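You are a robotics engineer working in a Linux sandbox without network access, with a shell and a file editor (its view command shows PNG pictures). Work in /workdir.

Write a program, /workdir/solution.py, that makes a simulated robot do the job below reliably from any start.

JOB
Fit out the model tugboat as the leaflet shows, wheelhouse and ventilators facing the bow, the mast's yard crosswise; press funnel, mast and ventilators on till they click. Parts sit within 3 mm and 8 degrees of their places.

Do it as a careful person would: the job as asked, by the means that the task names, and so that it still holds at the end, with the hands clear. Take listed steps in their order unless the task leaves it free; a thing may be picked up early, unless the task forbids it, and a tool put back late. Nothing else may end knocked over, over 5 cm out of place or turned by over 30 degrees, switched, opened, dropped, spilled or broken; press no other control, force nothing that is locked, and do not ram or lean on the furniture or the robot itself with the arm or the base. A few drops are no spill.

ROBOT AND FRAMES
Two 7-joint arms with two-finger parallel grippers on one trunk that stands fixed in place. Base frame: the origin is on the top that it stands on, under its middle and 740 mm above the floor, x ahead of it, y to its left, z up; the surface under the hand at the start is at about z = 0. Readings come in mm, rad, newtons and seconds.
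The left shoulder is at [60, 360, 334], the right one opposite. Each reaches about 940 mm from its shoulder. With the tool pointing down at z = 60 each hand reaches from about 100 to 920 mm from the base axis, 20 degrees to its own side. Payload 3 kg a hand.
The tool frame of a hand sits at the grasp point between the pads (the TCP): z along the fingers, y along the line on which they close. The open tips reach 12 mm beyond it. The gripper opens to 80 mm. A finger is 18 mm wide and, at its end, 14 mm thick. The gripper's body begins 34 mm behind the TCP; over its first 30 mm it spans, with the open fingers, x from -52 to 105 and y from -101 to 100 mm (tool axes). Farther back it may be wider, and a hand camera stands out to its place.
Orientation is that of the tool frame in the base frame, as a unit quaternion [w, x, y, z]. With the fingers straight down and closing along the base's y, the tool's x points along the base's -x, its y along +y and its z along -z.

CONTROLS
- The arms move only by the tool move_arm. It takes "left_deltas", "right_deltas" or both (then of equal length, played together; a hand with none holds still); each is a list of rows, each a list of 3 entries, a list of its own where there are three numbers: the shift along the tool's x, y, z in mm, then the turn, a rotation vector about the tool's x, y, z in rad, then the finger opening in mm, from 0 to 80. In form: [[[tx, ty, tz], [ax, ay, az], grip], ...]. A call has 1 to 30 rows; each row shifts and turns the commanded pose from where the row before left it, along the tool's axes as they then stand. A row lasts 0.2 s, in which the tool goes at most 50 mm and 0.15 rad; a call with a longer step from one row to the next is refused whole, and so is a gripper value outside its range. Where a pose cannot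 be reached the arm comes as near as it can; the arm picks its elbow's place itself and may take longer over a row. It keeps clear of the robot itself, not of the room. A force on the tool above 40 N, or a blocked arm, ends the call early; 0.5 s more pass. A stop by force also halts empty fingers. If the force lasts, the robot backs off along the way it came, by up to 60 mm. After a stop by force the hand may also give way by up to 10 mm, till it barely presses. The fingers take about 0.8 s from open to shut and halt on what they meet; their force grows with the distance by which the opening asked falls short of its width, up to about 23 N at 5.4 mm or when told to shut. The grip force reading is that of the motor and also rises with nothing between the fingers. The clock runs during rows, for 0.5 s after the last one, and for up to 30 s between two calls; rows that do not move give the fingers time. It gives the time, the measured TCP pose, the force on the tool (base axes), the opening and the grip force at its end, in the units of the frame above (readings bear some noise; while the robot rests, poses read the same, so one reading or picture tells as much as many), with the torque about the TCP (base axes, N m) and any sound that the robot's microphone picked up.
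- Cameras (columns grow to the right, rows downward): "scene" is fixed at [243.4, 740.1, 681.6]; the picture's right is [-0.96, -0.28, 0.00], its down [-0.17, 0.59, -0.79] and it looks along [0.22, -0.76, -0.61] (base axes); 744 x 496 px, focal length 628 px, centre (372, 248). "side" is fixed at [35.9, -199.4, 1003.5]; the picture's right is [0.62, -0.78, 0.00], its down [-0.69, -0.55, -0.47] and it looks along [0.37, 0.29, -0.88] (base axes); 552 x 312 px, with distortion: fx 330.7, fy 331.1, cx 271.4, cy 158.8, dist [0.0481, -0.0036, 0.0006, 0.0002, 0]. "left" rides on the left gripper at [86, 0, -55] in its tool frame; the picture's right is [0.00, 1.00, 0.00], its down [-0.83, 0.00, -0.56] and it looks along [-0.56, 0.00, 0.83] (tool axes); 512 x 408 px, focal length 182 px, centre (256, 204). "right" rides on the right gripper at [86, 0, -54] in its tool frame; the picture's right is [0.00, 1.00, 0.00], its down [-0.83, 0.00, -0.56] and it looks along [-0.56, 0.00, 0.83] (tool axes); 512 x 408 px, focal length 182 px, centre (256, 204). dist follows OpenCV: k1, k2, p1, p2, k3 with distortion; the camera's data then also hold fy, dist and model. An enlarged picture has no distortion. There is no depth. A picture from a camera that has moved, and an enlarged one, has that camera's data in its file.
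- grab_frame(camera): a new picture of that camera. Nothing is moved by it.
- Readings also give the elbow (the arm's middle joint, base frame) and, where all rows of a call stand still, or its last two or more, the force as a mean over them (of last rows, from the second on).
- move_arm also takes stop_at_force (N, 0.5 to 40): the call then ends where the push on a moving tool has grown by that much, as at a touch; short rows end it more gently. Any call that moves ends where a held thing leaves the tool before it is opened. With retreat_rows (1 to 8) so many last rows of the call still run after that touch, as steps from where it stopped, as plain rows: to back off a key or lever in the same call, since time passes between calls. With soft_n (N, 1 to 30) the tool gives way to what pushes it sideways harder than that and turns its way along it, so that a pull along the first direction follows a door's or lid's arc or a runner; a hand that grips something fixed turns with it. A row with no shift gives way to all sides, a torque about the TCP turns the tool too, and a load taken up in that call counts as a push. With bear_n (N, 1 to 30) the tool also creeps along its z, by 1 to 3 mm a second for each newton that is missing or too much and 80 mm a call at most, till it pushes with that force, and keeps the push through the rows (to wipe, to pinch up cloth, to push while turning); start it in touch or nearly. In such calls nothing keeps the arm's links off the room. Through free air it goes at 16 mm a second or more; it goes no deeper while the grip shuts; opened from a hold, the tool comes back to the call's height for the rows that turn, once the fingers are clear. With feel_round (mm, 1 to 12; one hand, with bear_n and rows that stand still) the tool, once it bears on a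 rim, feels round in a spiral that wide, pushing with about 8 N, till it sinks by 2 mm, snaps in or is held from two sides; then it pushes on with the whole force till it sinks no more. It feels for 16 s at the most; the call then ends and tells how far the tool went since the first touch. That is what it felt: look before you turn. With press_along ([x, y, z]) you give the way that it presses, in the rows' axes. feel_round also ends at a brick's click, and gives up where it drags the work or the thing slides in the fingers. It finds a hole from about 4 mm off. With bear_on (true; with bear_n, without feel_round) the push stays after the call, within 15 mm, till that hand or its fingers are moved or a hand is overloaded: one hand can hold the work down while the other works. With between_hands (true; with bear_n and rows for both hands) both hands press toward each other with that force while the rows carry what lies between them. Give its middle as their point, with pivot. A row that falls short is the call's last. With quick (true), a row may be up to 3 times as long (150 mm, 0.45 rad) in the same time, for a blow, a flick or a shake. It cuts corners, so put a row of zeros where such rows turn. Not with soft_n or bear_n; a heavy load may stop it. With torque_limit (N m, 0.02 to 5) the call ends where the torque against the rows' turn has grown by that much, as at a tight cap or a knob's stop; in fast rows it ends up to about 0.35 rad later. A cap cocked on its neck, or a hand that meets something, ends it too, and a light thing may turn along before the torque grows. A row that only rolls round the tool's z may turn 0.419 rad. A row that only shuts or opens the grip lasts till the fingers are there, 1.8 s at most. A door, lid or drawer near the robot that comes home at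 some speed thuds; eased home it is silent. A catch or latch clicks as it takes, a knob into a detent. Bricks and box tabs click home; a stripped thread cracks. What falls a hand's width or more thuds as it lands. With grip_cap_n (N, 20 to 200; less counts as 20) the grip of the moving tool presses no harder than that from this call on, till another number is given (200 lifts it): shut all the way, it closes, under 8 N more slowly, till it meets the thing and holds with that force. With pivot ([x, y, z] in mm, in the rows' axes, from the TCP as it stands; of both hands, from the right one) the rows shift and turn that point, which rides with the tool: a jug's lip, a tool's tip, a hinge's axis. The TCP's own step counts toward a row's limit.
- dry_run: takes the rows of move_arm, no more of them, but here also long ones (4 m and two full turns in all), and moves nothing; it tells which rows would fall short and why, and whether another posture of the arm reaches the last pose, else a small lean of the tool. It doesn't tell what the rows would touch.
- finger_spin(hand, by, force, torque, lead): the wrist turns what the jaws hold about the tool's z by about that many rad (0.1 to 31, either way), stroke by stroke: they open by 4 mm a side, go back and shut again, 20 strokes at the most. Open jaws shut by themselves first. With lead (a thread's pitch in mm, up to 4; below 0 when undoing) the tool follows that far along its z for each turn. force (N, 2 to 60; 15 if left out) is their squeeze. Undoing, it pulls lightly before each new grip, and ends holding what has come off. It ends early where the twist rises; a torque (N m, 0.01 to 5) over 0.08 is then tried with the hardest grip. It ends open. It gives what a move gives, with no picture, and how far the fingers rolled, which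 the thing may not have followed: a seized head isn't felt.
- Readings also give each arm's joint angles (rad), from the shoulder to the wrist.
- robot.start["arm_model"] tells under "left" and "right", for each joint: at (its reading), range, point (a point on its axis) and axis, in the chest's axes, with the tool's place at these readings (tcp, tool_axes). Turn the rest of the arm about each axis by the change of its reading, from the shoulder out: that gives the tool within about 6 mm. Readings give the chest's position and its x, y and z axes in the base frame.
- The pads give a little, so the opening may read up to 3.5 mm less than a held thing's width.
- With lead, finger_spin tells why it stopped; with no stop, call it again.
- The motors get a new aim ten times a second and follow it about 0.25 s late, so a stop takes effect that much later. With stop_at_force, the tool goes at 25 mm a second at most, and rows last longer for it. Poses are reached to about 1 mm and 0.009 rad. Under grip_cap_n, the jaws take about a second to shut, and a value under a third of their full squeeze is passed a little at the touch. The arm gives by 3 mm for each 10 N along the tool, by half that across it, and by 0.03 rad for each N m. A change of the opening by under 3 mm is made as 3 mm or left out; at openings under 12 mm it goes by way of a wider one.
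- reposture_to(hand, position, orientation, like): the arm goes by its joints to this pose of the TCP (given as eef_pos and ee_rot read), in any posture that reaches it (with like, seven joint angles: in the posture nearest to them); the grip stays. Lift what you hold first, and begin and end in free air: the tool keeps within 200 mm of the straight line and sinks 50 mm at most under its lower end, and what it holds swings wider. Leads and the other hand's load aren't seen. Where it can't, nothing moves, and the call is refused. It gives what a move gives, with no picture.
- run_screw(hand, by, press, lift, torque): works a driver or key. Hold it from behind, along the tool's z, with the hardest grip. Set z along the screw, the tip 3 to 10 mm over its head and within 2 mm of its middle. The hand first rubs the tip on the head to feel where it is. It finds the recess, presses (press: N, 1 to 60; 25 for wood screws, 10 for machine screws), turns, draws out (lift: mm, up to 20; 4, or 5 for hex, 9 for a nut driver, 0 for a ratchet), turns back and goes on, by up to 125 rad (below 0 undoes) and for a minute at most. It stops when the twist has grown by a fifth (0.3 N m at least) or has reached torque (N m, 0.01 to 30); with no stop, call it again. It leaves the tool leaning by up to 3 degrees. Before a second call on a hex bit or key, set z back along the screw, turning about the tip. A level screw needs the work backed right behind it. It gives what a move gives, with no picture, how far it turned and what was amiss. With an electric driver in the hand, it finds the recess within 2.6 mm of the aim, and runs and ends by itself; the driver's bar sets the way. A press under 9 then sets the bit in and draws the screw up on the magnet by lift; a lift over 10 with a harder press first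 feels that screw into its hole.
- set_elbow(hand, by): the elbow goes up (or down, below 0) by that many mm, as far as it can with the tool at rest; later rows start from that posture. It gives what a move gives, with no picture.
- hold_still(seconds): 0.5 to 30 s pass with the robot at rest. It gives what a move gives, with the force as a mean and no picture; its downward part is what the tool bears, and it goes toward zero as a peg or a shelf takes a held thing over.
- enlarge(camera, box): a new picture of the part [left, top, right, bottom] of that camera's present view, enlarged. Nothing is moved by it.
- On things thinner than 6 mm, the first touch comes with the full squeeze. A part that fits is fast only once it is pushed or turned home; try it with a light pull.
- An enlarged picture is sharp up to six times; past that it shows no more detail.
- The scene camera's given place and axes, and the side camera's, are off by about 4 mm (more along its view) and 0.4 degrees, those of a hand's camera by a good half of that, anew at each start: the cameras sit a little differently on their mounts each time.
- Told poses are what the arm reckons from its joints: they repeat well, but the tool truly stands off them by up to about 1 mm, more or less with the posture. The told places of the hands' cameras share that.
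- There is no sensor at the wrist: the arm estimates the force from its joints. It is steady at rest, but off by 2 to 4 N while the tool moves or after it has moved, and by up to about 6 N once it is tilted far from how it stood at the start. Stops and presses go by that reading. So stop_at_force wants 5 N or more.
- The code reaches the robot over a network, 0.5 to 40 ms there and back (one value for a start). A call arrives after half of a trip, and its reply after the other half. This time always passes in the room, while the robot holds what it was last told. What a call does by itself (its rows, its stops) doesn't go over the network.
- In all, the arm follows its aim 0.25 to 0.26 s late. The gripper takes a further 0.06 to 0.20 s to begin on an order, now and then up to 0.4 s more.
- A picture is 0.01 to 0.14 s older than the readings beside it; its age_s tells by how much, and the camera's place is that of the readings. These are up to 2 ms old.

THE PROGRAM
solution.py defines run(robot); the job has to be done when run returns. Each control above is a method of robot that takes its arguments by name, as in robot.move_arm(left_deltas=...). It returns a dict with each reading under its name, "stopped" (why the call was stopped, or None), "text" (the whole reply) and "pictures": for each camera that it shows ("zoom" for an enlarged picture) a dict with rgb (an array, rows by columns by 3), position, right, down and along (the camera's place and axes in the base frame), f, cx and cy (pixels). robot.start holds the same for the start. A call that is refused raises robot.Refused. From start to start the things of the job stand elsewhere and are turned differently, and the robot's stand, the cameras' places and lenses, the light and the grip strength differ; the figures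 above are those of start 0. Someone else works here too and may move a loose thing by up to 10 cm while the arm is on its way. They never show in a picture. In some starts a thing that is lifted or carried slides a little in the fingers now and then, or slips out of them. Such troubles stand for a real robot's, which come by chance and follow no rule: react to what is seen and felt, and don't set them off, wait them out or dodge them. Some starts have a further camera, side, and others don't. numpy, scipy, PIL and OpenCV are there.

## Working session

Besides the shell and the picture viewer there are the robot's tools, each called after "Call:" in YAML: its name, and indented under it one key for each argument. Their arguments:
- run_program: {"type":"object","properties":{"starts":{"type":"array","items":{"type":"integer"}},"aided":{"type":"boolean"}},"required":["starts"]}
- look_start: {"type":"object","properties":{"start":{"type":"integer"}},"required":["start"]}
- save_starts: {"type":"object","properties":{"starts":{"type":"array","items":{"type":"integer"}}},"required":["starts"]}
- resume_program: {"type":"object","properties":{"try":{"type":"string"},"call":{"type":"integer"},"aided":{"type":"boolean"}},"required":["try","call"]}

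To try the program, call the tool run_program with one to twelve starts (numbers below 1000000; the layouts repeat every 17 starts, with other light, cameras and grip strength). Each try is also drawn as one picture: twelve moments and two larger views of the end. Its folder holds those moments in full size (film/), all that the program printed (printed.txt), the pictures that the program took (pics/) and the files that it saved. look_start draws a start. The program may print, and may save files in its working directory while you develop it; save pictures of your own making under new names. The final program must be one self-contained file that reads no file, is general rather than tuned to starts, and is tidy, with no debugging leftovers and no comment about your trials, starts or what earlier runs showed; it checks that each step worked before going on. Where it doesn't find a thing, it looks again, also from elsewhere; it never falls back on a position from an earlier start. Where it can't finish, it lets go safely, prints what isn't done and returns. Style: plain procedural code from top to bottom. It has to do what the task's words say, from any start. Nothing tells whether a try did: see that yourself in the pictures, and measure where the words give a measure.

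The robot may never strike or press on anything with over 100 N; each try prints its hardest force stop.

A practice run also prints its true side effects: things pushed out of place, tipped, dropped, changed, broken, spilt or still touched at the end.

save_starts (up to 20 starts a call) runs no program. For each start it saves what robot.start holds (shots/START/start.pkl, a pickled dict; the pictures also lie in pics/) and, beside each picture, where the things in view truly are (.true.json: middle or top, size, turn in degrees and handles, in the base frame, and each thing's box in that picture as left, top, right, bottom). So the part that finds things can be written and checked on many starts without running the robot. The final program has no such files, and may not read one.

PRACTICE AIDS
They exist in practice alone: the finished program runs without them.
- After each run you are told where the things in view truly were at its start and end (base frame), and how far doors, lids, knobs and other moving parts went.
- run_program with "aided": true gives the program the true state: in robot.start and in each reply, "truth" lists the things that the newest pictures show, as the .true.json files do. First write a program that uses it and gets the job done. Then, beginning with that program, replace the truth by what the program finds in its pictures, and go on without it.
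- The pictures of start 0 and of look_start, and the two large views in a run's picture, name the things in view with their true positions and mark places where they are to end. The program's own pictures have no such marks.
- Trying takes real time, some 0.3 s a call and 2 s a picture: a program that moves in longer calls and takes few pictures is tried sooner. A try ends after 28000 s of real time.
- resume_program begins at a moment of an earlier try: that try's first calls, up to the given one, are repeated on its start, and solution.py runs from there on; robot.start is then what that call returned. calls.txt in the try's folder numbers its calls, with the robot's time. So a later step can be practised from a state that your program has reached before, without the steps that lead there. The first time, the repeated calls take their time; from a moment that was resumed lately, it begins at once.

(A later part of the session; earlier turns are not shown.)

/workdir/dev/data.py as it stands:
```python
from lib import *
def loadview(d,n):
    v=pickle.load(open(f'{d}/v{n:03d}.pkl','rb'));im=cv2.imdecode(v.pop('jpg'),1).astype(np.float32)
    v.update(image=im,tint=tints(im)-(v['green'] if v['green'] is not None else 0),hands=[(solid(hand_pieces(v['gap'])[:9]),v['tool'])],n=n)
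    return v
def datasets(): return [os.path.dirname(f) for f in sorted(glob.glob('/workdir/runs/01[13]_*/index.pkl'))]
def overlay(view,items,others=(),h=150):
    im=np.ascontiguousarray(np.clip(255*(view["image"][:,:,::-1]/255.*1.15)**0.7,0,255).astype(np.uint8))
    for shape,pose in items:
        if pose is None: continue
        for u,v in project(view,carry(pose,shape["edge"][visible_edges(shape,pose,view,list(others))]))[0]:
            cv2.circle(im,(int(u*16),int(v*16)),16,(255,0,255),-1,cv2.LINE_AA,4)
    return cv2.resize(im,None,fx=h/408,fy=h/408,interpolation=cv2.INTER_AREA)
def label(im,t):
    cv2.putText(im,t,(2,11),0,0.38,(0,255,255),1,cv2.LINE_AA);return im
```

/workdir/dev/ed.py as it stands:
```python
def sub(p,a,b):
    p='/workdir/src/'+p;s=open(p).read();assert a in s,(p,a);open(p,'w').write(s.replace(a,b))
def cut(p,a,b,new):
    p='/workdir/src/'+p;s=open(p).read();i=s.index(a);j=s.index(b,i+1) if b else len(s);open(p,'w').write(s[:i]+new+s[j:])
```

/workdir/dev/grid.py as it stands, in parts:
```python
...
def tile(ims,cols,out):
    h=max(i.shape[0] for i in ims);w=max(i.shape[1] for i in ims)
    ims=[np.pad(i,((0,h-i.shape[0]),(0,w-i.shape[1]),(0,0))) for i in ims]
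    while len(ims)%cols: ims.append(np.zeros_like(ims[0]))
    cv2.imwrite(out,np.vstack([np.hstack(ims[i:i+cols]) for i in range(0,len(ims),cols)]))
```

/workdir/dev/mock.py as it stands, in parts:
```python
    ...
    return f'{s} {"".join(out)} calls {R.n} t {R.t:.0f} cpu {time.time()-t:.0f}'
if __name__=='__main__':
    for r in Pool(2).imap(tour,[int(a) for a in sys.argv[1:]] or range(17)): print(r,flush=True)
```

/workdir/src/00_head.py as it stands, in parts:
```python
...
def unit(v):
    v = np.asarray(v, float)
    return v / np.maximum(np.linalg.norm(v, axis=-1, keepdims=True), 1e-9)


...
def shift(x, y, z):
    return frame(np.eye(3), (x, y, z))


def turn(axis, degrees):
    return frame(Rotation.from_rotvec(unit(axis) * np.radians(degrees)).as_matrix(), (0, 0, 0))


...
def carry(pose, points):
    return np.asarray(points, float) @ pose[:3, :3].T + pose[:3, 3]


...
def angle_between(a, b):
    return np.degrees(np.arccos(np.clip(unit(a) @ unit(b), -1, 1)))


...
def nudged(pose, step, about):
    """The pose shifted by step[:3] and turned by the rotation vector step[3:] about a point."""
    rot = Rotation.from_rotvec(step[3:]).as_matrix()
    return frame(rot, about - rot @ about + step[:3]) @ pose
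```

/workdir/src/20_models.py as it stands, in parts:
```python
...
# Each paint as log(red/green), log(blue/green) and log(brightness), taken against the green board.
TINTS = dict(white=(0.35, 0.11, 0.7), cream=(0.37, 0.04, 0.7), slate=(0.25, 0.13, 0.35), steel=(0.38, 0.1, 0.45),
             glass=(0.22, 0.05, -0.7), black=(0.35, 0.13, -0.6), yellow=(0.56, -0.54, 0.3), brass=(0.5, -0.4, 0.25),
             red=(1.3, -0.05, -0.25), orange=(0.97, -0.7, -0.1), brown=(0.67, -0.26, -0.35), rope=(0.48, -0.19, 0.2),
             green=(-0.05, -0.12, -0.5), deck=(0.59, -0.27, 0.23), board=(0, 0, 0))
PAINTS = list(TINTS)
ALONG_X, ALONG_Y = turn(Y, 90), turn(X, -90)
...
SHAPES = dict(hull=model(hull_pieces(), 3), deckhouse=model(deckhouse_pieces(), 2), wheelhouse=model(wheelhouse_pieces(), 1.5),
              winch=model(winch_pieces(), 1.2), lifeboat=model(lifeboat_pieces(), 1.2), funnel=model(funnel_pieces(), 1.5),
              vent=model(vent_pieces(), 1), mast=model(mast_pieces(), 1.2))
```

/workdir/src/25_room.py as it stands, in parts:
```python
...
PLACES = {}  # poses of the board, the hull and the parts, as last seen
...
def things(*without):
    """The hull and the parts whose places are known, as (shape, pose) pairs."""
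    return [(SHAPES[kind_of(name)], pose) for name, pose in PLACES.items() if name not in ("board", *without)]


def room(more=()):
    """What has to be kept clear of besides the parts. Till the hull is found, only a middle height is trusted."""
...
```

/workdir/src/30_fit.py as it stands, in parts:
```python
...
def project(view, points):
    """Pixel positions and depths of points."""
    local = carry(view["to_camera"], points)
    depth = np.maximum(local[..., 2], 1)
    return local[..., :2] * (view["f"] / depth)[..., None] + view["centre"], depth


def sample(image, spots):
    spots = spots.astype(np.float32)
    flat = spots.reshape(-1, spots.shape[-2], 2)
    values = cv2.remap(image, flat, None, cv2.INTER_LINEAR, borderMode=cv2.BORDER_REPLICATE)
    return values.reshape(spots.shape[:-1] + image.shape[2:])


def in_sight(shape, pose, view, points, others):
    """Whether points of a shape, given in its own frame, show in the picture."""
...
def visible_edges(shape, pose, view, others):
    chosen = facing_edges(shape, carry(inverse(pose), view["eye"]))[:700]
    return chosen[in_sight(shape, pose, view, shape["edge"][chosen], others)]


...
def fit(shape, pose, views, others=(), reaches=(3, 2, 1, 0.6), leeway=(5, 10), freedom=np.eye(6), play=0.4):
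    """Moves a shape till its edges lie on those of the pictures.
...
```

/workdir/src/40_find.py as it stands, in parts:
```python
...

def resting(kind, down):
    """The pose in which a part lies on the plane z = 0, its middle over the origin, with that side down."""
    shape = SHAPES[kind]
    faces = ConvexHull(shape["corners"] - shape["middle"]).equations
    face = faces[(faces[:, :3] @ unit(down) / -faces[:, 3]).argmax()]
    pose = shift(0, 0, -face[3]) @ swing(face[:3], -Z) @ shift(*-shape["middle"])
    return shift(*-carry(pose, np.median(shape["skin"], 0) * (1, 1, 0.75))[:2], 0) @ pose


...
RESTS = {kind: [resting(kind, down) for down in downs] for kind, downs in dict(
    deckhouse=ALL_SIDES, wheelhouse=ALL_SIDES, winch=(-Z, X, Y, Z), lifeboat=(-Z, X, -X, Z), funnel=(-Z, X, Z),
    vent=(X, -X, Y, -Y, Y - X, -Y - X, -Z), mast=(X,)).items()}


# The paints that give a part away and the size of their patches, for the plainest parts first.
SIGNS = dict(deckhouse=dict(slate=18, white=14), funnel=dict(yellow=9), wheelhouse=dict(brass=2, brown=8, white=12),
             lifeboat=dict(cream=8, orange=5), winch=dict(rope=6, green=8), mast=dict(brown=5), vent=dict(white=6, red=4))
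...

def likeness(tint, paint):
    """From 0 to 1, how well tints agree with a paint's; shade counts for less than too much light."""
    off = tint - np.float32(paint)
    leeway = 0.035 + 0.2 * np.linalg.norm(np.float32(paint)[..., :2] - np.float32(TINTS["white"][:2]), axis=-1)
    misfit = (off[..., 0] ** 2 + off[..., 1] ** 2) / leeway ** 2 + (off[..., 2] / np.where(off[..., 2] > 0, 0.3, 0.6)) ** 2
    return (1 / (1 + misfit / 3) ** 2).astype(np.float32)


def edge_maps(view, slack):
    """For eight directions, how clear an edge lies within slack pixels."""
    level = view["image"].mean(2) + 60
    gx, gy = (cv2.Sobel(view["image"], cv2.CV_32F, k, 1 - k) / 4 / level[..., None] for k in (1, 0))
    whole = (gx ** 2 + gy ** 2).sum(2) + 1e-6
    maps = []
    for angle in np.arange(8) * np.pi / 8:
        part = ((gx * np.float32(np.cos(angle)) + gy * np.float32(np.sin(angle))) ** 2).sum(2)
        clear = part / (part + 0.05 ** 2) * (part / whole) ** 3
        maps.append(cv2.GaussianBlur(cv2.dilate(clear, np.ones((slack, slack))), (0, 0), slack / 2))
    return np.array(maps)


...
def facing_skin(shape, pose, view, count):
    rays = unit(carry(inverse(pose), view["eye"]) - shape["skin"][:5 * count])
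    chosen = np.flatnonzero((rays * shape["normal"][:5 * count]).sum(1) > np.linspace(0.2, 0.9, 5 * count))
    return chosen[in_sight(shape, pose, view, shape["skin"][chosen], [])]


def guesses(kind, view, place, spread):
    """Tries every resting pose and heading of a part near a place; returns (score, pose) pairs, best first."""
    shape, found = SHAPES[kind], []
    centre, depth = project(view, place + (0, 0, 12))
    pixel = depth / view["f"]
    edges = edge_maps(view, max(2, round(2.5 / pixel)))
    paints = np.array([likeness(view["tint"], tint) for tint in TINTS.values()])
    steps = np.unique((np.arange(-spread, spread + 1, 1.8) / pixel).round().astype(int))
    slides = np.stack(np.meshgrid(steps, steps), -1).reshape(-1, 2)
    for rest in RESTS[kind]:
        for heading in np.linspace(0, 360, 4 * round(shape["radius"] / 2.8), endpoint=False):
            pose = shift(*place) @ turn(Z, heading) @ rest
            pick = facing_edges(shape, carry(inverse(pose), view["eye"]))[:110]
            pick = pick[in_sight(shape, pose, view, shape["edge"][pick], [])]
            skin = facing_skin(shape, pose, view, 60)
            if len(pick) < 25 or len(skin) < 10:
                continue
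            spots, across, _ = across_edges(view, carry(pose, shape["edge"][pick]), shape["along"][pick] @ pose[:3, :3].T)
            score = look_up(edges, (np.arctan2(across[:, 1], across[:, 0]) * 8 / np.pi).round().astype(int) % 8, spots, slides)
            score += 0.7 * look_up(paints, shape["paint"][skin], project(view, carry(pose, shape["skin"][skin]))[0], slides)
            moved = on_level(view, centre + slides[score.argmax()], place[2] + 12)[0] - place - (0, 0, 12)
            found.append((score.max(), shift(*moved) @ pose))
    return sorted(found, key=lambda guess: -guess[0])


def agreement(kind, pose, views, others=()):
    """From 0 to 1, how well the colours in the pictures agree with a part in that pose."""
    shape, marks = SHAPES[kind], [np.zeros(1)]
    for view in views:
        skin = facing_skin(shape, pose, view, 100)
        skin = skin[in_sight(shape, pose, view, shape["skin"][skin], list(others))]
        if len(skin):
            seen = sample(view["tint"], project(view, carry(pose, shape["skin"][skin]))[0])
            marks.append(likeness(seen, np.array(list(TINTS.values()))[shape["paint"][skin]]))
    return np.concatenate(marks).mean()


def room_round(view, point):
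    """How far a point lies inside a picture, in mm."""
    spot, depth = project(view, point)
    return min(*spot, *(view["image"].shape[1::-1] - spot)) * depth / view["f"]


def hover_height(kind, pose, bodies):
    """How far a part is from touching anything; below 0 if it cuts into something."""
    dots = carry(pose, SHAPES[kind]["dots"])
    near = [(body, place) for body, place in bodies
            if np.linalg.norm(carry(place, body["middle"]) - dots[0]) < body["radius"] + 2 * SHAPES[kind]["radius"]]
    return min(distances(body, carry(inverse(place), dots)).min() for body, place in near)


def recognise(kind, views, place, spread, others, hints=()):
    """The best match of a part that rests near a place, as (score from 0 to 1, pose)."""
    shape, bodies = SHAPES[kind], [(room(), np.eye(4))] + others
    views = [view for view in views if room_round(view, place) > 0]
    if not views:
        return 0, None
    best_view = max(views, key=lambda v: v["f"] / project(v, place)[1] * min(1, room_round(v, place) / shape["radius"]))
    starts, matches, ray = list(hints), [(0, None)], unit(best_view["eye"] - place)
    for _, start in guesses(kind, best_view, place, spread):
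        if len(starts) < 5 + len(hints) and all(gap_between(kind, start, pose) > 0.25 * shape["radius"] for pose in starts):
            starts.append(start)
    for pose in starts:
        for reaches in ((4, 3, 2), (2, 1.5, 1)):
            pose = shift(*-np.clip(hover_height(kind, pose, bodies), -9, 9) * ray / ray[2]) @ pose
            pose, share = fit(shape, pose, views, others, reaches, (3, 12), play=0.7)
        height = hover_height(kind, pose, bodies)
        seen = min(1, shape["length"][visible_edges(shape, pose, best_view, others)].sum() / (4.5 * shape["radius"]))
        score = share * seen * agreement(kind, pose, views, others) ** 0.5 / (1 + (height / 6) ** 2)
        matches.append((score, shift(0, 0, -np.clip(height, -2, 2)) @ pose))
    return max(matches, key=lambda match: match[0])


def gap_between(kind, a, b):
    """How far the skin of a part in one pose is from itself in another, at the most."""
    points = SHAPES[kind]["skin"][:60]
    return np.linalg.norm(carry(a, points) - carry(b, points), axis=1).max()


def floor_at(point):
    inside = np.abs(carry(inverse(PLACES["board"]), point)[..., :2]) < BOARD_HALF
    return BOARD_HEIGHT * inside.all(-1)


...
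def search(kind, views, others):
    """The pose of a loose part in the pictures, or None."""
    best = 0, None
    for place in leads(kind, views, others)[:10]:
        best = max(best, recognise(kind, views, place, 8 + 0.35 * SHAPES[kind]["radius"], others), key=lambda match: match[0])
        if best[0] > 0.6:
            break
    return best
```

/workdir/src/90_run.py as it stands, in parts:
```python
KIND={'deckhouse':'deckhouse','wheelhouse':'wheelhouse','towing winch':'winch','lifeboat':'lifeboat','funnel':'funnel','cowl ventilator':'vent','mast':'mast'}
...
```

View /workdir/start0/pics/000_scene.png

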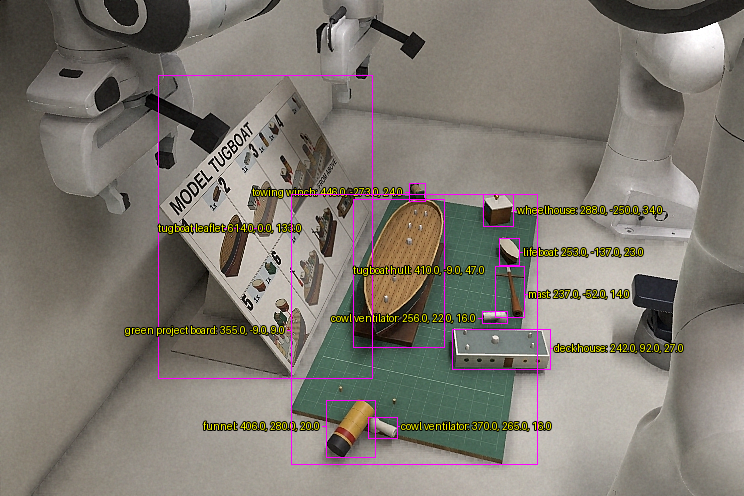

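```bash
cd /workdir; cat runs/013_start19/log.txt | head -60; cat runs/013_start19/printed.txt | head; ls runs/013_start19 | head -80 | tr '\n' ' '; python3 -c "
import pickle
I=pickle.load(open('runs/013_start19/index.pkl','rb'))
for t in I['truth']: print(t)
"
```

```text
   3 ~ mov r t1.1 [555.7 -131.1 316.2|0.0 180.0 0.0] F [ 0.4 -0.7 -0.5] g 80.00   
   4 ~ rep r t2.3 [490.3 -245.8 347.4|0.2 -175.6 1.9] F [0.7 1.6 1.2] g 80.00   
   5 ~ rep r t3.5 [401.1 -328.0 355.1|0.7 -170.2 -1.2] F [0.2 1.  0.9] g 80.00   
   7 ~ rep r t5.0 [304.7 -410.5 379.8|0.2 180.0 0.4] F [1.9 0.9 0.4] g 80.00   
   9 ~ mov r t6.4 [305.1 -408.7 529.8|0.2 179.7 -0.5] F [0.2 1.1 0.3] g 80.00   
  10 ~ mov l t7.4 [565.6 342.7 317.4|0.2 180.0 0.0] F [ 0.9 -1.2  0.4] g 80.00   
  12 ~ rep l t9.4 [340.1 60.1 335.0|0.3 -170.0 -0.2] F [ 0.2 -1.1 -0.5] g 80.00   
  13 mount left [ 0.   -4.13  1.15] 0.54
  14 board [303.19 -60.26   0.  ] -0.01 hull 325.87 [358.33 -60.49  76.  ] 0.01 0.66
  16 ~ rep l t11.7 [370.3 258.1 374.8|0.2 -175.5 2.1] F [ 0.5 -0.4 -0.9] g 80.00   
  18 ~ rep l t13.1 [304.9 410.5 379.8|0.2 179.8 -0.2] F [ 0.7 -0.9  0.3] g 80.00   
  20 ~ mov l t14.4 [305.8 409.5 530.0|0.2 180.0 0.4] F [ 0.8 -2.  -0.2] g 80.00   
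  21 ~ mov r t15.7 [305.4 -408.8 379.9|0.2 179.9 -0.7] F [0.3 0.9 0.6] g 80.00   
  23 ~ rep r t17.4 [370.1 -256.1 373.8|0.5 -175.7 -3.2] F [-0.4 -0.7  1.3] g 80.00   
  25 ~ rep r t19.1 [339.4 -59.5 335.4|0.2 -170.2 -0.2] F [-1.9 -0.6 -0.6] g 80.00   
  27 mount right [-0.05 -1.78  4.91] 0.53
  28 board [306.97 -60.01   0.  ] -0.00 hull 321.88 [361.03 -58.86  76.  ] 0.00 0.67
  30 ~ rep r t21.6 [347.8 -330.1 310.0|-0.0 -160.1 0.2] F [0.5 0.6 2.5] g 80.00   
  35 ~ rep r t23.3 [348.9 -149.2 309.8|0.2 -160.1 0.3] F [-0.5  0.6  1. ] g 80.00   
  40 ~ rep r t25.1 [355.6 -293.7 356.8|0.7 -170.4 -4.8] F [1.2 1.3 0.9] g 80.00   
  41 ~ rep r t26.4 [305.2 -410.4 379.7|-0.4 -179.9 -0.2] F [ 0.9  0.9 -0.3] g 80.00   
  43 ~ mov r t27.7 [304.5 -409.6 530.5|-0.5 179.9 -0.2] F [ 1.  -1.7  0.4] g 80.00   
  44 ~ mov l t29.1 [305.5 409.6 379.8|-0.2 -179.8 -0.2] F [ 0.6 -0.4  0.4] g 80.00   
  46 ~ rep l t30.3 [344.8 317.8 352.6|-0.2 -170.1 2.7] F [-0.6  0.4 -0.6] g 80.00   
  48 ~ rep l t32.3 [349.1 210.6 310.8|-0.0 -160.1 0.2] F [-0.1 -0.1 -0.9] g 80.00   
  52 ~ rep l t33.9 [348.7 30.1 310.2|-0.0 -160.1 -0.2] F [-1.4  0.  -1.2] g 80.00   
  57 ~ rep l t36.1 [356.0 -140.6 245.8|-64.7 -157.7 0.2] F [ 0.3 -0.3  0.2] g 80.00   
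  57 ! refused left [274.6 -305.5 139.2|-127.3 -127.3 0.0] [ 1.21  0.68  0.06  1.58 -0.05  0.88 -0.29] from [0.95 0.26 0.07 1.93 0.09 1.09 0.18]
  57 setback mast 0 the arm could not go that way
  59 ~ rep l t37.8 [325.2 -253.9 202.5|-32.1 -162.7 2.2] F [-0.6 -0.4  0. ] g 80.00   
  60 ~ rep l t39.1 [267.4 -343.2 139.6|-0.0 -160.0 -0.2] F [-1.9  0.3 -0.4] g 80.00   
  63 ~ mov l t41.3 [270.0 -265.5 141.6|-0.2 -160.0 0.2] F [-0.6  0.5  0. ] g 80.00   
  66 ~ rep l t42.5 [273.1 -269.5 151.9|-0.2 -160.0 0.2] F [ 0.3  1.  -0.1] g 80.00   
  68 ~ mov l t43.9 [271.8 -189.0 151.0|0.2 -160.1 0.2] F [-1.9 -0.1 -0.3] g 80.00   
  70 ~ rep l t45.2 [319.3 -169.0 141.3|-0.0 -160.0 -0.2] F [-0.2  0.7 -0.7] g 80.00   
  73 ~ mov l t46.6 [318.5 -88.6 141.4|-0.0 -160.1 0.3] F [-0.6  0.  -0.3] g 80.00   
  75 ~ rep l t48.1 [319.4 -53.9 148.7|-0.0 -160.2 0.3] F [-1.1  0.5 -0.2] g 80.00   
  76 ~ mov l t49.0 [320.5 -54.2 133.3|-0.0 -159.6 -0.0] F [-0.7 -0.5  0.3] g 80.00   
  78 ~ mov l t50.4 [319.2 26.4 133.7|0.2 -160.3 -0.2] F [-1.1 -0.1 -0.8] g 80.00   
  81 ~ mov l t51.7 [319.5 26.0 148.1|-0.0 -160.3 -0.3] F [-0.9  1.   0. ] g 80.00   
  82 ~ rep l t52.5 [328.6 6.6 148.0|-0.2 -160.0 0.2] F [-1.   0.5  0.2] g 80.00   
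  83 ~ mov l t53.3 [328.9 7.2 133.8|-0.2 -160.0 0.3] F [-1.  -0.3  0.7] g 80.00   
  85 ~ mov l t54.7 [328.6 87.7 133.7|0.2 -160.2 -0.3] F [-1.5  0.2 -0.9] g 80.00   
  87 ~ mov l t55.9 [328.3 87.0 149.2|-0.0 -160.2 -0.3] F [-0.4 -0.6 -0.1] g 80.00   
  89 ~ rep l t57.2 [204.4 -6.7 144.4|-61.9 -148.7 -11.0] F [-2.1 -0.1 -2. ] g 80.00   
  91 ~ mov l t58.6 [262.2 50.4 144.0|-61.7 -148.7 -10.6] F [-1.9  0.2 -0.1] g 80.00   
  95 ~ rep l t60.6 [351.1 163.8 244.3|-43.7 -161.2 -3.7] F [0.  0.  0.7] g 80.00   
  96 ~ rep l t61.9 [361.7 299.3 325.0|-22.8 -172.0 -0.2] F [-1.3 -0.5  0.2] g 80.00   
  98 ~ rep l t63.2 [304.9 409.9 379.9|0.2 -180.0 0.2] F [ 0.9 -0.1  0.3] g 80.00   
 100 ~ mov l t64.5 [304.9 409.5 529.9|0.0 180.0 0.0] F [ 1.  -1.1  0.1] g 80.00   
 101 ~ mov r t65.9 [304.8 -408.8 380.3|0.5 -179.9 -0.0] F [1.3 0.9 1.7] g 80.00   
 103 ~ rep r t68.2 [414.6 -265.9 358.1|0.5 -180.0 0.2] F [-0.1 -0.5  0.4] g 80.00   
 105 ~ rep r t69.7 [425.3 -46.6 275.8|0.5 -180.0 0.5] F [1.1 0.3 0.7] g 80.00   
 107 ~ rep r t71.9 [288.8 155.3 140.6|0.0 179.9 0.0] F [-2.2 -0.1  0.6] g 80.00   
 110 ~ mov r t73.3 [288.2 235.2 140.0|0.0 179.9 -0.4] F [-0.4 -2.1  1.2] g 80.00   
calls.txt film film.png index.pkl log.txt pics printed.txt solution.py v001.pkl v002.pkl v003.pkl v004.pkl v005.pkl v006.pkl v007.pkl v008.pkl v009.pkl v010.pkl v011.pkl v012.pkl v013.pkl v014.pkl v015.pkl v016.pkl v017.pkl v018.pkl v019.pkl v020.pkl v021.pkl v022.pkl v023.pkl v024.pkl v025.pkl v026.pkl v027.pkl v028.pkl v029.pkl v030.pkl {'name': 'mast', 'centre': [287.0, -308.0, 14.0], 'size': [15.0, 48.0, 120.0], 'yaw': -96.0, 'tilt': 93, 'foot_top_z': [2.0, 27.0]}
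{'name': 'lifeboat', 'centre': [226.0, -304.0, 23.0], 'size': [24.0, 60.0, 27.0], 'yaw': -44.0, 'tilt': 0, 'foot_top_z': [9.0, 36.0]}
{'name': 'wheelhouse', 'centre': [230.0, -229.0, 34.0], 'size': [37.0, 43.0, 49.0], 'yaw': -162.0, 'tilt': 0, 'foot_top_z': [9.0, 58.0]}
{'name': 'towing winch', 'centre': [276.0, -129.0, 24.0], 'size': [22.0, 34.0, 30.0], 'yaw': 75.0, 'tilt': 0, 'foot_top_z': [9.0, 39.0]}
{'name': 'cowl ventilator', 'centre': [277.0, -14.0, 16.0], 'size': [15.0, 18.0, 38.0], 'yaw': -129.0, 'tilt': 90, 'foot_top_z': [9.0, 24.0]}
{'name': 'cowl ventilator', 'centre': [286.0, 47.0, 16.0], 'size': [15.0, 18.0, 38.0], 'yaw': 0.0, 'tilt': 90, 'foot_top_z': [9.0, 24.0]}
{'name': 'deckhouse', 'centre': [203.0, 52.0, 27.0], 'size': [130.0, 52.0, 35.0], 'yaw': 106.0, 'tilt': 0, 'foot_top_z': [9.0, 44.0]}
{'name': 'funnel', 'centre': [287.0, 195.0, 23.0], 'size': [28.0, 28.0, 68.0], 'yaw': 24.0, 'tilt': 90, 'foot_top_z': [9.0, 37.0]}
```

```bash
cd /workdir/dev
cat > ev.py <<'E'
from data import *
R=pickle.load(open('cands.pkl','rb'))
# relation of truth yaw/tilt to model frame for best-share candidates
for kind in ('wheelhouse','deckhouse','lifeboat','winch','vent','mast','funnel'):
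    out=[]
    for d,a,b,k,c,pos,C in R:
        if not pos or k!=kind: continue
        I=pickle.load(open(d+'/index.pkl','rb'));t=[t for t in I['truth'] if np.allclose(t['centre'],c)][0]
        p,s,h=max(C,key=lambda x:x[1])
        yaw=np.degrees(np.arctan2(p[1,0],p[0,0]));tilt=angle_between(p[:3,2],Z);e=carry(p,SHAPES[k]['middle'])-c
        out.append('%s:%d/%d,%.1f,s%.2f,h%.0f'%(d[-2:],(yaw-t['yaw']+180)%360-180,tilt-t['tilt'],np.linalg.norm(e),s,h))
    print(kind,' '.join(out))
E
export OMP_NUM_THREADS=1 OPENBLAS_NUM_THREADS=1; python3 ev.py
```

```text
wheelhouse 17:179/0,2.8,s0.69,h-1 18:1/-7,3.9,s0.55,h-2 22:-179/0,2.4,s0.83,h-2 23:179/1,2.1,s0.79,h-2 24:-2/-9,2.3,s0.58,h-2 25:-179/0,2.9,s0.78,h-0 27:179/1,2.0,s0.79,h-2 19:179/1,1.3,s0.81,h-1 20:-179/1,2.2,s0.72,h-1 21:179/1,1.8,s0.82,h-1 29:-1/-7,3.3,s0.56,h-2 30:-179/0,3.2,s0.67,h-2 33:-178/0,0.4,s0.68,h-0
deckhouse 17:179/0,1.0,s0.80,h-0 18:-179/0,2.3,s0.78,h-0 22:-179/0,1.6,s0.85,h1 23:179/0,0.6,s0.85,h-0 24:179/0,2.5,s0.85,h0 25:-179/0,0.6,s0.82,h-0 27:179/0,1.4,s0.82,h1 19:179/179,8.3,s0.87,h-4 20:179/0,2.7,s0.81,h-1 21:179/0,1.5,s0.86,h-1 29:-179/0,1.8,s0.72,h-0 30:-179/0,1.7,s0.79,h-2 33:-179/163,9.8,s0.91,h-7
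lifeboat 17:-179/0,2.3,s0.80,h-0 18:-179/0,4.0,s0.83,h-1 22:-179/0,1.3,s0.94,h1 23:179/-1,2.2,s0.88,h-1 24:179/0,0.8,s0.82,h0 25:-179/3,0.9,s0.97,h-1 27:179/0,3.7,s0.84,h-1 19:179/0,1.8,s0.95,h1 20:-179/0,1.7,s0.96,h0 21:-179/0,2.7,s0.85,h-0 29:-179/0,0.5,s0.96,h0 30:-179/0,2.3,s0.94,h-1 33:-179/0,0.6,s0.83,h0
winch 17:179/0,1.5,s0.73,h-1 18:-179/0,1.3,s0.81,h-1 22:179/0,2.1,s0.73,h-0 23:179/0,2.1,s0.69,h-2 24:0/0,1.8,s0.81,h-0 25:-179/0,1.6,s0.73,h-1 27:-178/0,1.9,s0.61,h-17 19:0/0,1.4,s0.71,h0 20:0/0,1.8,s0.68,h-1 21:-179/0,2.2,s0.79,h-0 29:0/0,0.9,s0.75,h1 30:0/0,3.0,s0.70,h-2 33:1/0,2.7,s0.72,h1
vent 17:-6/0,1.3,s0.89,h-1 17:-132/0,0.9,s0.81,h-1 18:177/0,2.5,s0.83,h-1 18:-134/0,1.8,s0.85,h-1 22:-179/0,1.4,s0.87,h-1 22:177/0,2.1,s0.88,h-0 23:177/0,1.6,s0.76,h-1 23:-179/0,2.1,s0.77,h-1 24:-7/0,1.9,s0.93,h-1 24:115/0,1.8,s0.89,h-0 25:-175/0,0.7,s0.79,h-0 25:-178/-1,1.6,s0.68,h1 27:179/0,0.9,s0.91,h-1 27:165/0,1.6,s0.84,h-2 19:-175/0,1.8,s0.82,h-1 19:85/0,1.4,s0.94,h-0 20:-138/0,1.2,s0.91,h-1 20:179/0,2.5,s0.80,h-2 21:-119/0,1.6,s0.86,h-1 21:-16/0,2.0,s0.78,h-1 29:121/0,1.1,s0.77,h-1 29:179/0,0.3,s0.67,h-0 30:168/-2,1.9,s0.78,h-1 30:-91/0,1.8,s0.71,h-0 33:-161/0,2.0,s0.94,h-2 33:-148/0,2.1,s0.97,h-2
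mast 17:-35/-1,15.1,s0.40,h-6 18:-9/-11,14.1,s0.38,h-4 22:95/-5,11.9,s0.39,h-0 23:-22/0,11.0,s0.38,h-3 24:149/-1,19.1,s0.36,h-4 25:-18/0,16.0,s0.35,h-3 27:168/8,9.0,s0.37,h-4 20:38/-1,11.2,s0.34,h-4 21:15/-4,13.2,s0.48,h-3 29:-156/5,15.6,s0.34,h1 30:26/-16,12.3,s0.38,h-7 33:-50/1,7.0,s0.43,h-3
funnel 17:113/0,0.8,s0.88,h-0 18:-3/0,0.9,s0.91,h-0 22:0/-1,1.7,s0.88,h0 23:-174/0,0.7,s0.88,h0 24:-176/0,1.0,s0.88,h-0 25:1/0,0.9,s0.85,h0 27:-176/0,0.8,s0.89,h0 19:-167/0,0.4,s0.85,h-0 20:-176/0,2.5,s0.90,h-1 21:-176/0,2.0,s0.88,h-0 29:-54/0,0.3,s0.87,h-0 30:-176/-1,2.3,s0.91,h1 33:-2/0,1.4,s0.91,h-1
```

```bash
cd /workdir/dev; export OMP_NUM_THREADS=1 OPENBLAS_NUM_THREADS=1
python3 - <<'E'
from ed import *
cut('20_models.py','TINTS = dict','PAINTS =','''TINTS = dict(white=(0.36, 0.1, 0.7), cream=(0.38, 0.02, 0.65), slate=(0.255, 0.12, 0.25), steel=(0.38, 0.1, 0.45),
             glass=(0.1, 0.13, -0.8), black=(0.35, 0.13, -0.6), yellow=(0.58, -0.56, 0.3), brass=(0.58, -0.75, 0),
             red=(1.35, -0.03, -0.3), orange=(0.97, -0.7, -0.1), brown=(0.67, -0.28, -0.5), rope=(0.485, -0.21, 0.15),
             green=(-0.03, -0.13, -0.5), deck=(0.59, -0.27, 0.23), board=(0, 0, 0))
''')
cut('40_find.py','def likeness','def edge_maps','''def likeness(tint, paint, shade=0.6):
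    """From 0 to 1, how well tints agree with a paint's, allowing for so much shade."""
    off = tint - np.float32(paint)
    leeway = 0.035 + 0.2 * np.linalg.norm(np.float32(paint)[..., :2] - np.float32(TINTS["white"][:2]), axis=-1)
    leeway = leeway + 0.06 * shade * np.clip(-off[..., 2] - 0.2, 0, 2)
    misfit = (off[..., 0] ** 2 + off[..., 1] ** 2) / leeway ** 2 + (off[..., 2] / np.where(off[..., 2] > 0, 0.3, shade)) ** 2
    return (1 / (1 + misfit / 3) ** 2).astype(np.float32)


''')
cut('40_find.py','def agreement','def room_round','''def agreement(kind, pose, views, others=()):
    """From 0 to 1, how well the colours in the pictures agree with a part in that pose; each paint counts alike."""
    shape, marks, counts = SHAPES[kind], np.zeros(len(PAINTS)), np.zeros(len(PAINTS))
    for view in views:
        skin = facing_skin(shape, pose, view, 120)
        skin = skin[in_sight(shape, pose, view, shape["skin"][skin], list(others))]
        if len(skin):
            seen, paint = sample(view["tint"], project(view, carry(pose, shape["skin"][skin]))[0]), shape["paint"][skin]
            np.add.at(marks, paint, likeness(seen, np.array(list(TINTS.values()))[paint], 1.3))
            np.add.at(counts, paint, 1)
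    weights = counts / (counts + 12)
    return (marks / np.maximum(counts, 1)) @ weights / (weights.sum() + 1e-6)


''')
sub('40_find.py','''    return shift(*-carry(pose, np.median(shape["skin"], 0) * (1, 1, 0.75))[:2], 0) @ pose''','''    return shift(*-carry(pose, bulk(kind))[:2], 0) @ pose''')
sub('40_find.py','''def resting(kind, down):
    """The pose in which a part lies on the plane z = 0, its middle over the origin, with that side down."""''','''def bulk(kind):
    """The point of a part round which most of it lies."""
    return np.median(SHAPES[kind]["skin"], 0) * (1, 1, 0.75)


def resting(kind, down):
    """The pose in which a part lies on the plane z = 0, its bulk over the origin, with that side down."""''')
E
cat > cand.py <<'E'
from data import *
from multiprocessing import Pool
cv2.setNumThreads(1)
def cands(kind,views,place,spread,others):
    shape, bodies = SHAPES[kind], [(room(), np.eye(4))] + others
    best_view=views[0];starts=[];ray=unit(best_view["eye"]-place);out=[]
    for g, start in guesses(kind, best_view, place, spread):
        if len(starts) < 6 and all(gap_between(kind, start, pose) > 0.25 * shape["radius"] for pose in starts): starts.append(start)
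    def go(pose):
        for reaches in ((4, 3, 2), (2, 1.5, 1)):
            pose = shift(*-np.clip(hover_height(kind, pose, bodies), -9, 9) * ray / ray[2]) @ pose
            pose, share = fit(shape, pose, views, others, reaches, (3, 12), play=0.7)
        out.append((pose,share,hover_height(kind,pose,bodies),agreement(kind,pose,views)))
    for pose in starts: go(pose)
    b=max(out,key=lambda o:o[1]*o[3]**.3)[0]
    go(b@turn(Z,180))
    return out
def one(d):
    I=pickle.load(open(d+'/index.pkl','rb'));PLACES.clear();PLACES.update(I['places']);R=[];rng=np.random.default_rng(1)
    for k,c,a,b in I['close']:
        V=[loadview(d,a),loadview(d,b)];p=np.r_[c[:2]+rng.normal(size=2)*2,floor_at(c)]
        R.append((d,a,b,k,c,True,cands(k,V,p,14 if k!='mast' else 36,things())))
        for k2 in {'vent',rng.choice(['winch','wheelhouse','lifeboat','mast'])}:
            p=np.r_[c[:2]+rng.normal(size=2)*10,floor_at(c)]
            if any(KIND[t['name']]==k2 and np.linalg.norm(np.subtract(t['centre'],p)[:2])<30+SHAPES[k2]['radius'] for t in I['truth']): continue
            if SHAPES[k2]['radius']<SHAPES[k]['radius']+12: R.append((d,a,b,str(k2),p,False,cands(k2,V,p,14,things())))
    return R
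if __name__=='__main__':
    R=sum(Pool(2).map(one,datasets(),1),[]);pickle.dump(R,open('cands.pkl','wb'));print(len(R),sum(r[5] for r in R))
E
time python3 cand.py
cat > ev.py <<'E'
from data import *
R=pickle.load(open('cands.pkl','rb'))
def good(k,p,t):
    yaw=np.degrees(np.arctan2(p[1,0],p[0,0]));tilt=angle_between(p[:3,2],Z);e=carry(p,SHAPES[k]['middle'])-t['centre']
    dy=abs((yaw-t['yaw'])%360-180)
    if k=='winch': dy=min(dy,180-dy)
    return np.linalg.norm(e)<5 and abs(tilt-t['tilt'])<5 and (dy<8 or k in('vent','mast','funnel'))
sc=lambda c:c[1]*c[3]**.35
for kind in ('wheelhouse','deckhouse','lifeboat','winch','vent','mast','funnel'):
    out=[];neg=[]
    for d,a,b,k,c,pos,C in R:
        if k!=kind: continue
        if not pos: m=max(C,key=sc);neg.append((round(sc(m),2),round(m[1],2),round(m[3],2),round(m[2])));continue
        I=pickle.load(open(d+'/index.pkl','rb'));t=[t for t in I['truth'] if np.allclose(t['centre'],c)][0]
        G=[x for x in C if good(k,x[0],t)];g=max(G,key=sc) if G else (None,0,0,0)
        B=[x for x in C if not good(k,x[0],t) or k=='vent' and gap_between(k,x[0],g[0])>5];w=max(B,key=sc) if B else (None,0,0,0)
        out.append('%s:%d(%d,%d)>%d'%(d[-2:],100*sc(g),100*g[1],100*g[3],100*sc(w)))
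    print(kind,' '.join(out),'\n  neg',sorted(neg)[-3:])
E
python3 ev.py | sed 's/np.float64//g'
```

```text
267 103
wheelhouse 17:55(69,53)>34 18:0(0,0)>47 22:73(83,69)>52 23:64(78,57)>46 24:0(0,0)>49 25:65(78,59)>49 27:62(79,50)>48 19:66(81,56)>47 20:52(69,44)>39 21:74(81,75)>56 29:0(0,0)>50 30:53(66,53)>40 33:53(68,48)>42 
  neg [((0.17), (0.45), (0.06), 3), ((0.18), (0.39), (0.11), -1), ((0.2), (0.34), (0.23), -1)]
deckhouse 17:68(79,63)>53 18:67(78,65)>49 22:70(85,58)>53 23:69(84,55)>54 24:73(85,65)>56 25:74(82,73)>58 27:66(82,54)>50 19:74(85,67)>56 20:62(80,48)>45 21:73(85,63)>56 29:62(71,68)>46 30:63(78,54)>48 33:84(90,81)>63 
  neg []
lifeboat 17:68(79,64)>57 18:71(82,64)>46 22:83(94,70)>51 23:77(87,70)>65 24:74(82,74)>43 25:78(97,54)>48 27:70(84,59)>41 19:82(95,66)>52 20:65(95,33)>42 21:70(85,58)>45 29:84(95,69)>54 30:73(94,48)>46 33:69(83,60)>49 
  neg [((0.21), (0.41), (0.14), 2), ((0.21), (0.45), (0.11), 5), ((0.23), (0.4), (0.21), -3)]
winch 17:62(72,65)>34 18:69(80,64)>16 22:63(72,66)>31 23:58(69,62)>34 24:74(80,77)>41 25:60(72,58)>28 27:54(60,72)>25 19:59(71,59)>37 20:58(67,64)>33 21:69(78,69)>38 29:66(75,71)>42 30:57(69,57)>55 33:60(71,62)>34 
  neg [((0.36), (0.43), (0.62), -4), ((0.36), (0.58), (0.25), 1), ((0.38), (0.46), (0.59), 0)]
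vent 17:65(89,40)>47 17:56(80,36)>34 18:64(83,47)>42 18:67(84,52)>47 22:72(87,59)>46 22:74(88,62)>40 23:64(75,62)>27 23:55(76,39)>33 24:83(93,73)>41 24:78(89,68)>36 25:69(79,68)>42 25:52(67,47)>45 27:73(90,55)>30 27:69(84,58)>37 19:58(82,37)>37 19:78(93,60)>44 20:64(90,38)>39 20:69(79,66)>42 21:72(85,61)>37 21:53(77,33)>33 29:67(77,67)>42 29:54(67,55)>35 30:61(78,51)>32 30:62(70,69)>44 33:74(94,51)>41 33:77(96,53)>43 
  neg [((0.38), (0.45), (0.59), 4), ((0.39), (0.47), (0.59), -3), ((0.48), (0.54), (0.71), 0)]
mast 17:60(75,54)>19 18:62(76,54)>17 22:61(78,49)>18 23:60(81,43)>34 24:64(76,61)>18 25:70(81,64)>20 27:69(86,53)>21 20:55(71,48)>20 21:69(83,60)>25 29:0(0,0)>18 30:67(80,59)>19 33:65(80,53)>22 
  neg []
funnel 17:80(87,77)>32 18:79(90,69)>32 22:78(87,73)>30 23:73(87,61)>19 24:80(88,78)>36 25:76(84,74)>16 27:81(88,78)>18 19:75(85,70)>32 20:80(90,72)>36 21:77(87,68)>18 29:67(86,49)>30 30:76(90,60)>33 33:74(90,57)>20 
  neg []
real	1m36.783s
user	3m1.653s
sys	0m0.266s
```

```bash
cd /workdir/dev; export OMP_NUM_THREADS=1 OPENBLAS_NUM_THREADS=1
cat > t1.py <<'E'
from data import *
R=pickle.load(open('cands.pkl','rb'));ims=[]
for d,a,b,k,c,pos,C in R:
    if pos and (k,d[-2:]) in (('wheelhouse','18'),('wheelhouse','24'),('wheelhouse','29'),('mast','29')):
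        I=pickle.load(open(d+'/index.pkl','rb'));t=[t for t in I['truth'] if np.allclose(t['centre'],c)][0];print(t)
        for p,s,h,g in sorted(C,key=lambda c:-c[1]*c[3]**.35)[:3]: print('   ',carry(p,SHAPES[k]['middle']).round(1),round(np.degrees(np.arctan2(p[1,0],p[0,0]))),round(angle_between(p[:3,2],Z)),round(s,2),round(h),round(g,2))
        p=max(C,key=lambda c:c[1]*c[3]**.35)[0]
        ims+=[overlay(loadview(d,n),[(SHAPES[k],p)],h=260) for n in (a,b)]
tile(ims,4,'/tmp/m.png')
E
python3 t1.py
```

```text
{'name': 'wheelhouse', 'centre': [198.0, 46.0, 30.0], 'size': [37.0, 43.0, 49.0], 'yaw': 132.0, 'tilt': 14, 'foot_top_z': [0.0, 61.0]}
    [194.1  45.7  29.4] -47 6 0.55 -2 0.65
    [194.2  45.7  29.6] 133 7 0.55 -2 0.42
    [194.2  45.7  29.6] 133 7 0.55 -2 0.42
{'name': 'wheelhouse', 'centre': [475.0, -397.0, 31.0], 'size': [37.0, 43.0, 49.0], 'yaw': -55.0, 'tilt': 17, 'foot_top_z': [0.0, 62.0]}
    [ 475.4 -398.5   29.6] 122 7 0.55 -3 0.71
    [ 474.6 -399.4   30.3] 123 4 0.51 -2 0.78
    [ 475.6 -398.9   29.9] -57 7 0.58 -2 0.53
{'name': 'mast', 'centre': [117.0, -172.0, 12.0], 'size': [15.0, 48.0, 120.0], 'yaw': -116.0, 'tilt': 85, 'foot_top_z': [-5.0, 30.0]}
    [ 130.1 -166.5   13.6] 89 89 0.31 1 0.24
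    [ 130.9 -166.    14.2] -94 89 0.3 -1 0.24
    [ 101.2 -161.7   13.5] 75 90 0.26 -3 0.33
{'name': 'wheelhouse', 'centre': [99.0, -65.0, 30.0], 'size': [37.0, 43.0, 49.0], 'yaw': -128.0, 'tilt': 14, 'foot_top_z': [0.0, 61.0]}
    [ 95.9 -64.2  29.1] 51 6 0.56 -3 0.74
    [ 95.9 -64.2  29.2] -129 7 0.56 -2 0.5
    [ 95.9 -64.2  29.2] -129 7 0.56 -2 0.5
```

View /tmp/m.png

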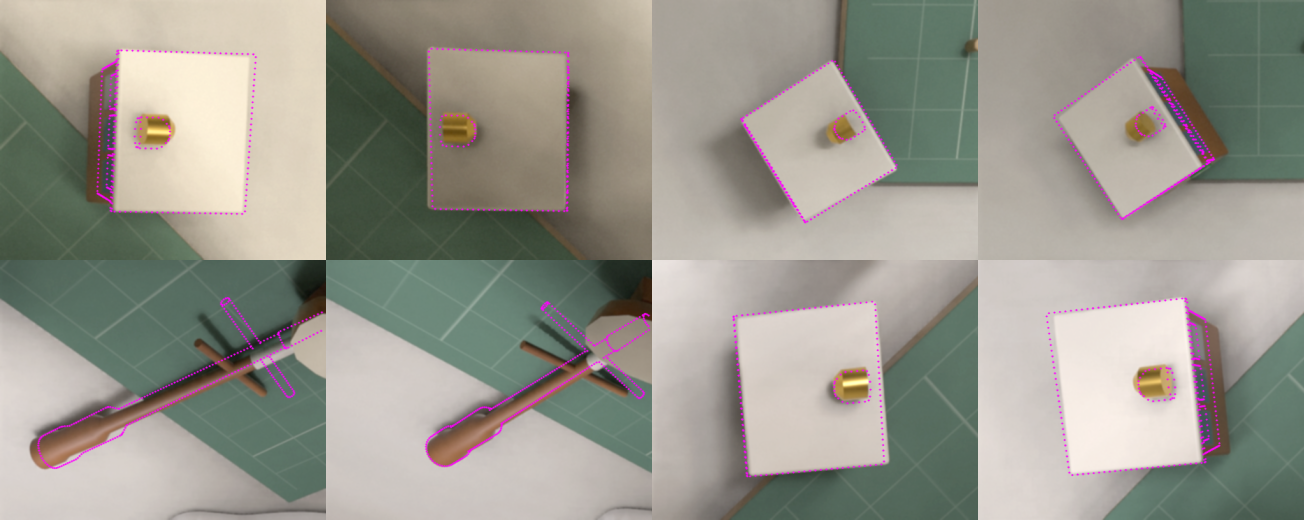

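```bash
cd /workdir/dev; export OMP_NUM_THREADS=1 OPENBLAS_NUM_THREADS=1
python3 - <<'E'
from ed import *
sub('40_find.py','''    vent=(X, -X, Y, -Y, Y - X, -Y - X, -Z), mast=(X,)).items()}

''','''    vent=(X, -X, Y, -Y, Y - X, -Y - X, -Z), mast=(X,)).items()}
LIES = dict(RESTS, mast=[RESTS["mast"][0] @ turn(Y, slope) for slope in (0, -5, 5)])  # a mast may bridge the board's edge
''')
sub('40_find.py','''    for rest in RESTS[kind]:
        for heading in np.linspace''','''    for rest in LIES[kind]:
        for heading in np.linspace''')
cut('40_find.py','def recognise','def gap_between','''def match(kind, pose, views, others):
    """Fits a resting part to the views, the best view first; returns a score from 0 to 1 and the pose."""
    shape, bodies, ray = SHAPES[kind], [(room(), np.eye(4))] + others, unit(views[0]["eye"] - pose[:3, 3])
    for reaches in ((4, 3, 2), (2, 1.5, 1)):
        pose = shift(*-np.clip(hover_height(kind, pose, bodies), -9, 9) * ray / ray[2]) @ pose
        pose, share = fit(shape, pose, views, others, reaches, (3, 12), play=0.7)
    height = hover_height(kind, pose, bodies)
    seen = min(1, shape["length"][visible_edges(shape, pose, views[0], others)].sum() / (4 * shape["radius"]))
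    score = share * seen * agreement(kind, pose, views, others) ** 0.35 / (1 + (height / 12) ** 2)
    return score, shift(0, 0, -np.clip(height, -2, 2)) @ pose


def best_of(matches):
    return max(matches, key=lambda scored: scored[0], default=(0, None))


def recognise(kind, views, place, spread, others, hints=()):
    """The best match of a part that rests near a place, as (score from 0 to 1, pose)."""
    shape, starts = SHAPES[kind], list(hints)
    views = sorted((view for view in views if room_round(view, place) > 0),
                   key=lambda view: -view["f"] / project(view, place)[1] * min(1, room_round(view, place) / shape["radius"]))
    for _, start in guesses(kind, views[0], place, spread) if views else ():
        if len(starts) < 5 + len(hints) and all(gap_between(kind, start, pose) > 0.25 * shape["radius"] for pose in starts):
            starts.append(start)
    return best_of(match(kind, start, views, others) for start in starts)


def polish(kind, pose, views, others):
    """Tries a part also tipped to all sides and turned about, as it may look much the same that way."""
    best = match(kind, pose, views, others)
    for _ in range(2):
        pose = best[1]
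        top = carry(pose, SHAPES[kind]["middle"]) + (0, 0, 10)
        angle = min(0.2, 8 / SHAPES[kind]["radius"])
        rivals = [nudged(pose, angle * np.r_[0, 0, 0, np.cos(a), np.sin(a), 0], top) for a in np.arange(6) * np.pi / 3]
        rivals += [pose @ turn(Z, angle) for angle in ((180, 40, -40) if kind == "vent" else (180,))]
        best = best_of([best] + [match(kind, rival, views, others) for rival in rivals])
        if gap_between(kind, pose, best[1]) < 1:
            break
    return best


''')
sub('40_find.py','''        best = max(best, recognise(kind, views, place, 8 + 0.35 * SHAPES[kind]["radius"], others), key=lambda match: match[0])''','''        best = best_of([best, recognise(kind, views, place, 8 + 0.35 * SHAPES[kind]["radius"], others)])''')
E
cat > close.py <<'E'
from data import *
from multiprocessing import Pool
import time
cv2.setNumThreads(1)
def err(k,p,t):
    yaw=np.degrees(np.arctan2(p[1,0],p[0,0]));tilt=angle_between(p[:3,2],Z);e=carry(p,SHAPES[k]['middle'])-t['centre']
    dy=abs((yaw-t['yaw'])%360-180)
    if k=='winch': dy=min(dy,180-dy)
    return e,tilt-t['tilt'],0 if k in('vent','mast','funnel') else dy
def one(d):
    I=pickle.load(open(d+'/index.pkl','rb'));PLACES.clear();PLACES.update(I['places']);R=[];rng=np.random.default_rng(1)
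    for k,c,a,b in I['close']:
        t=[t for t in I['truth'] if np.allclose(t['centre'],c)][0]
        V=[loadview(d,a),loadview(d,b)];p=np.r_[c[:2]+rng.normal(size=2)*2,floor_at(c)];t0=time.time()
        s,P=recognise(k,V,p,14 if k!='mast' else 36,things());s,P=polish(k,P,V,things())
        R.append((d,a,b,k,s,P,err(k,P,t),time.time()-t0))
    return R
if __name__=='__main__':
    R=sum(Pool(2).map(one,datasets(),1),[]);pickle.dump(R,open('close.pkl','wb'))
    for kind in SIGNS:
        Q=[r for r in R if r[3]==kind]
        print(kind,'min',sorted(round(r[4],2) for r in Q)[:3],'t%.1f'%np.mean([r[7] for r in Q]),'rms',np.sqrt(np.mean([r[6][0]**2 for r in Q],0)).round(1),[(r[0][-2:],round(r[4],2),r[6][0].round(),round(r[6][1]),round(r[6][2])) for r in Q if np.linalg.norm(r[6][0])>3.5 or abs(r[6][1])>3 or r[6][2]>4])
E
time python3 close.py | sed 's/np.float64//g'
```

```text
deckhouse min [(0.63), (0.63), (0.63)] t2.1 rms [1.3 1.1 0.4] []
funnel min [(0.69), (0.74), (0.75)] t1.4 rms [1.  0.9 0.3] []
wheelhouse min [(0.52), (0.53), (0.54)] t1.3 rms [1.4 0.9 0.3] []
lifeboat min [(0.66), (0.69), (0.69)] t1.1 rms [1.5 1.4 0.4] [('18', (0.71), array([-0.,  4., -0.]), 0, 0), ('25', (0.78), array([1., 0., 0.]), 3, 0), ('27', (0.7), array([ 3.,  2., -0.]), 0, 0)]
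winch min [(0.19), (0.56), (0.58)] t1.2 rms [1.2 1.2 0.8] []
mast min [(0.37), (0.55), (0.59)] t2.0 rms [2.4 1.6 0.9] [('29', (0.37), array([6., 5., 1.]), 1, 0)]
vent min [(0.52), (0.53), (0.55)] t1.0 rms [1.2 0.9 0.4] []
real	1m17.508s
user	2m24.451s
sys	0m0.191s
```

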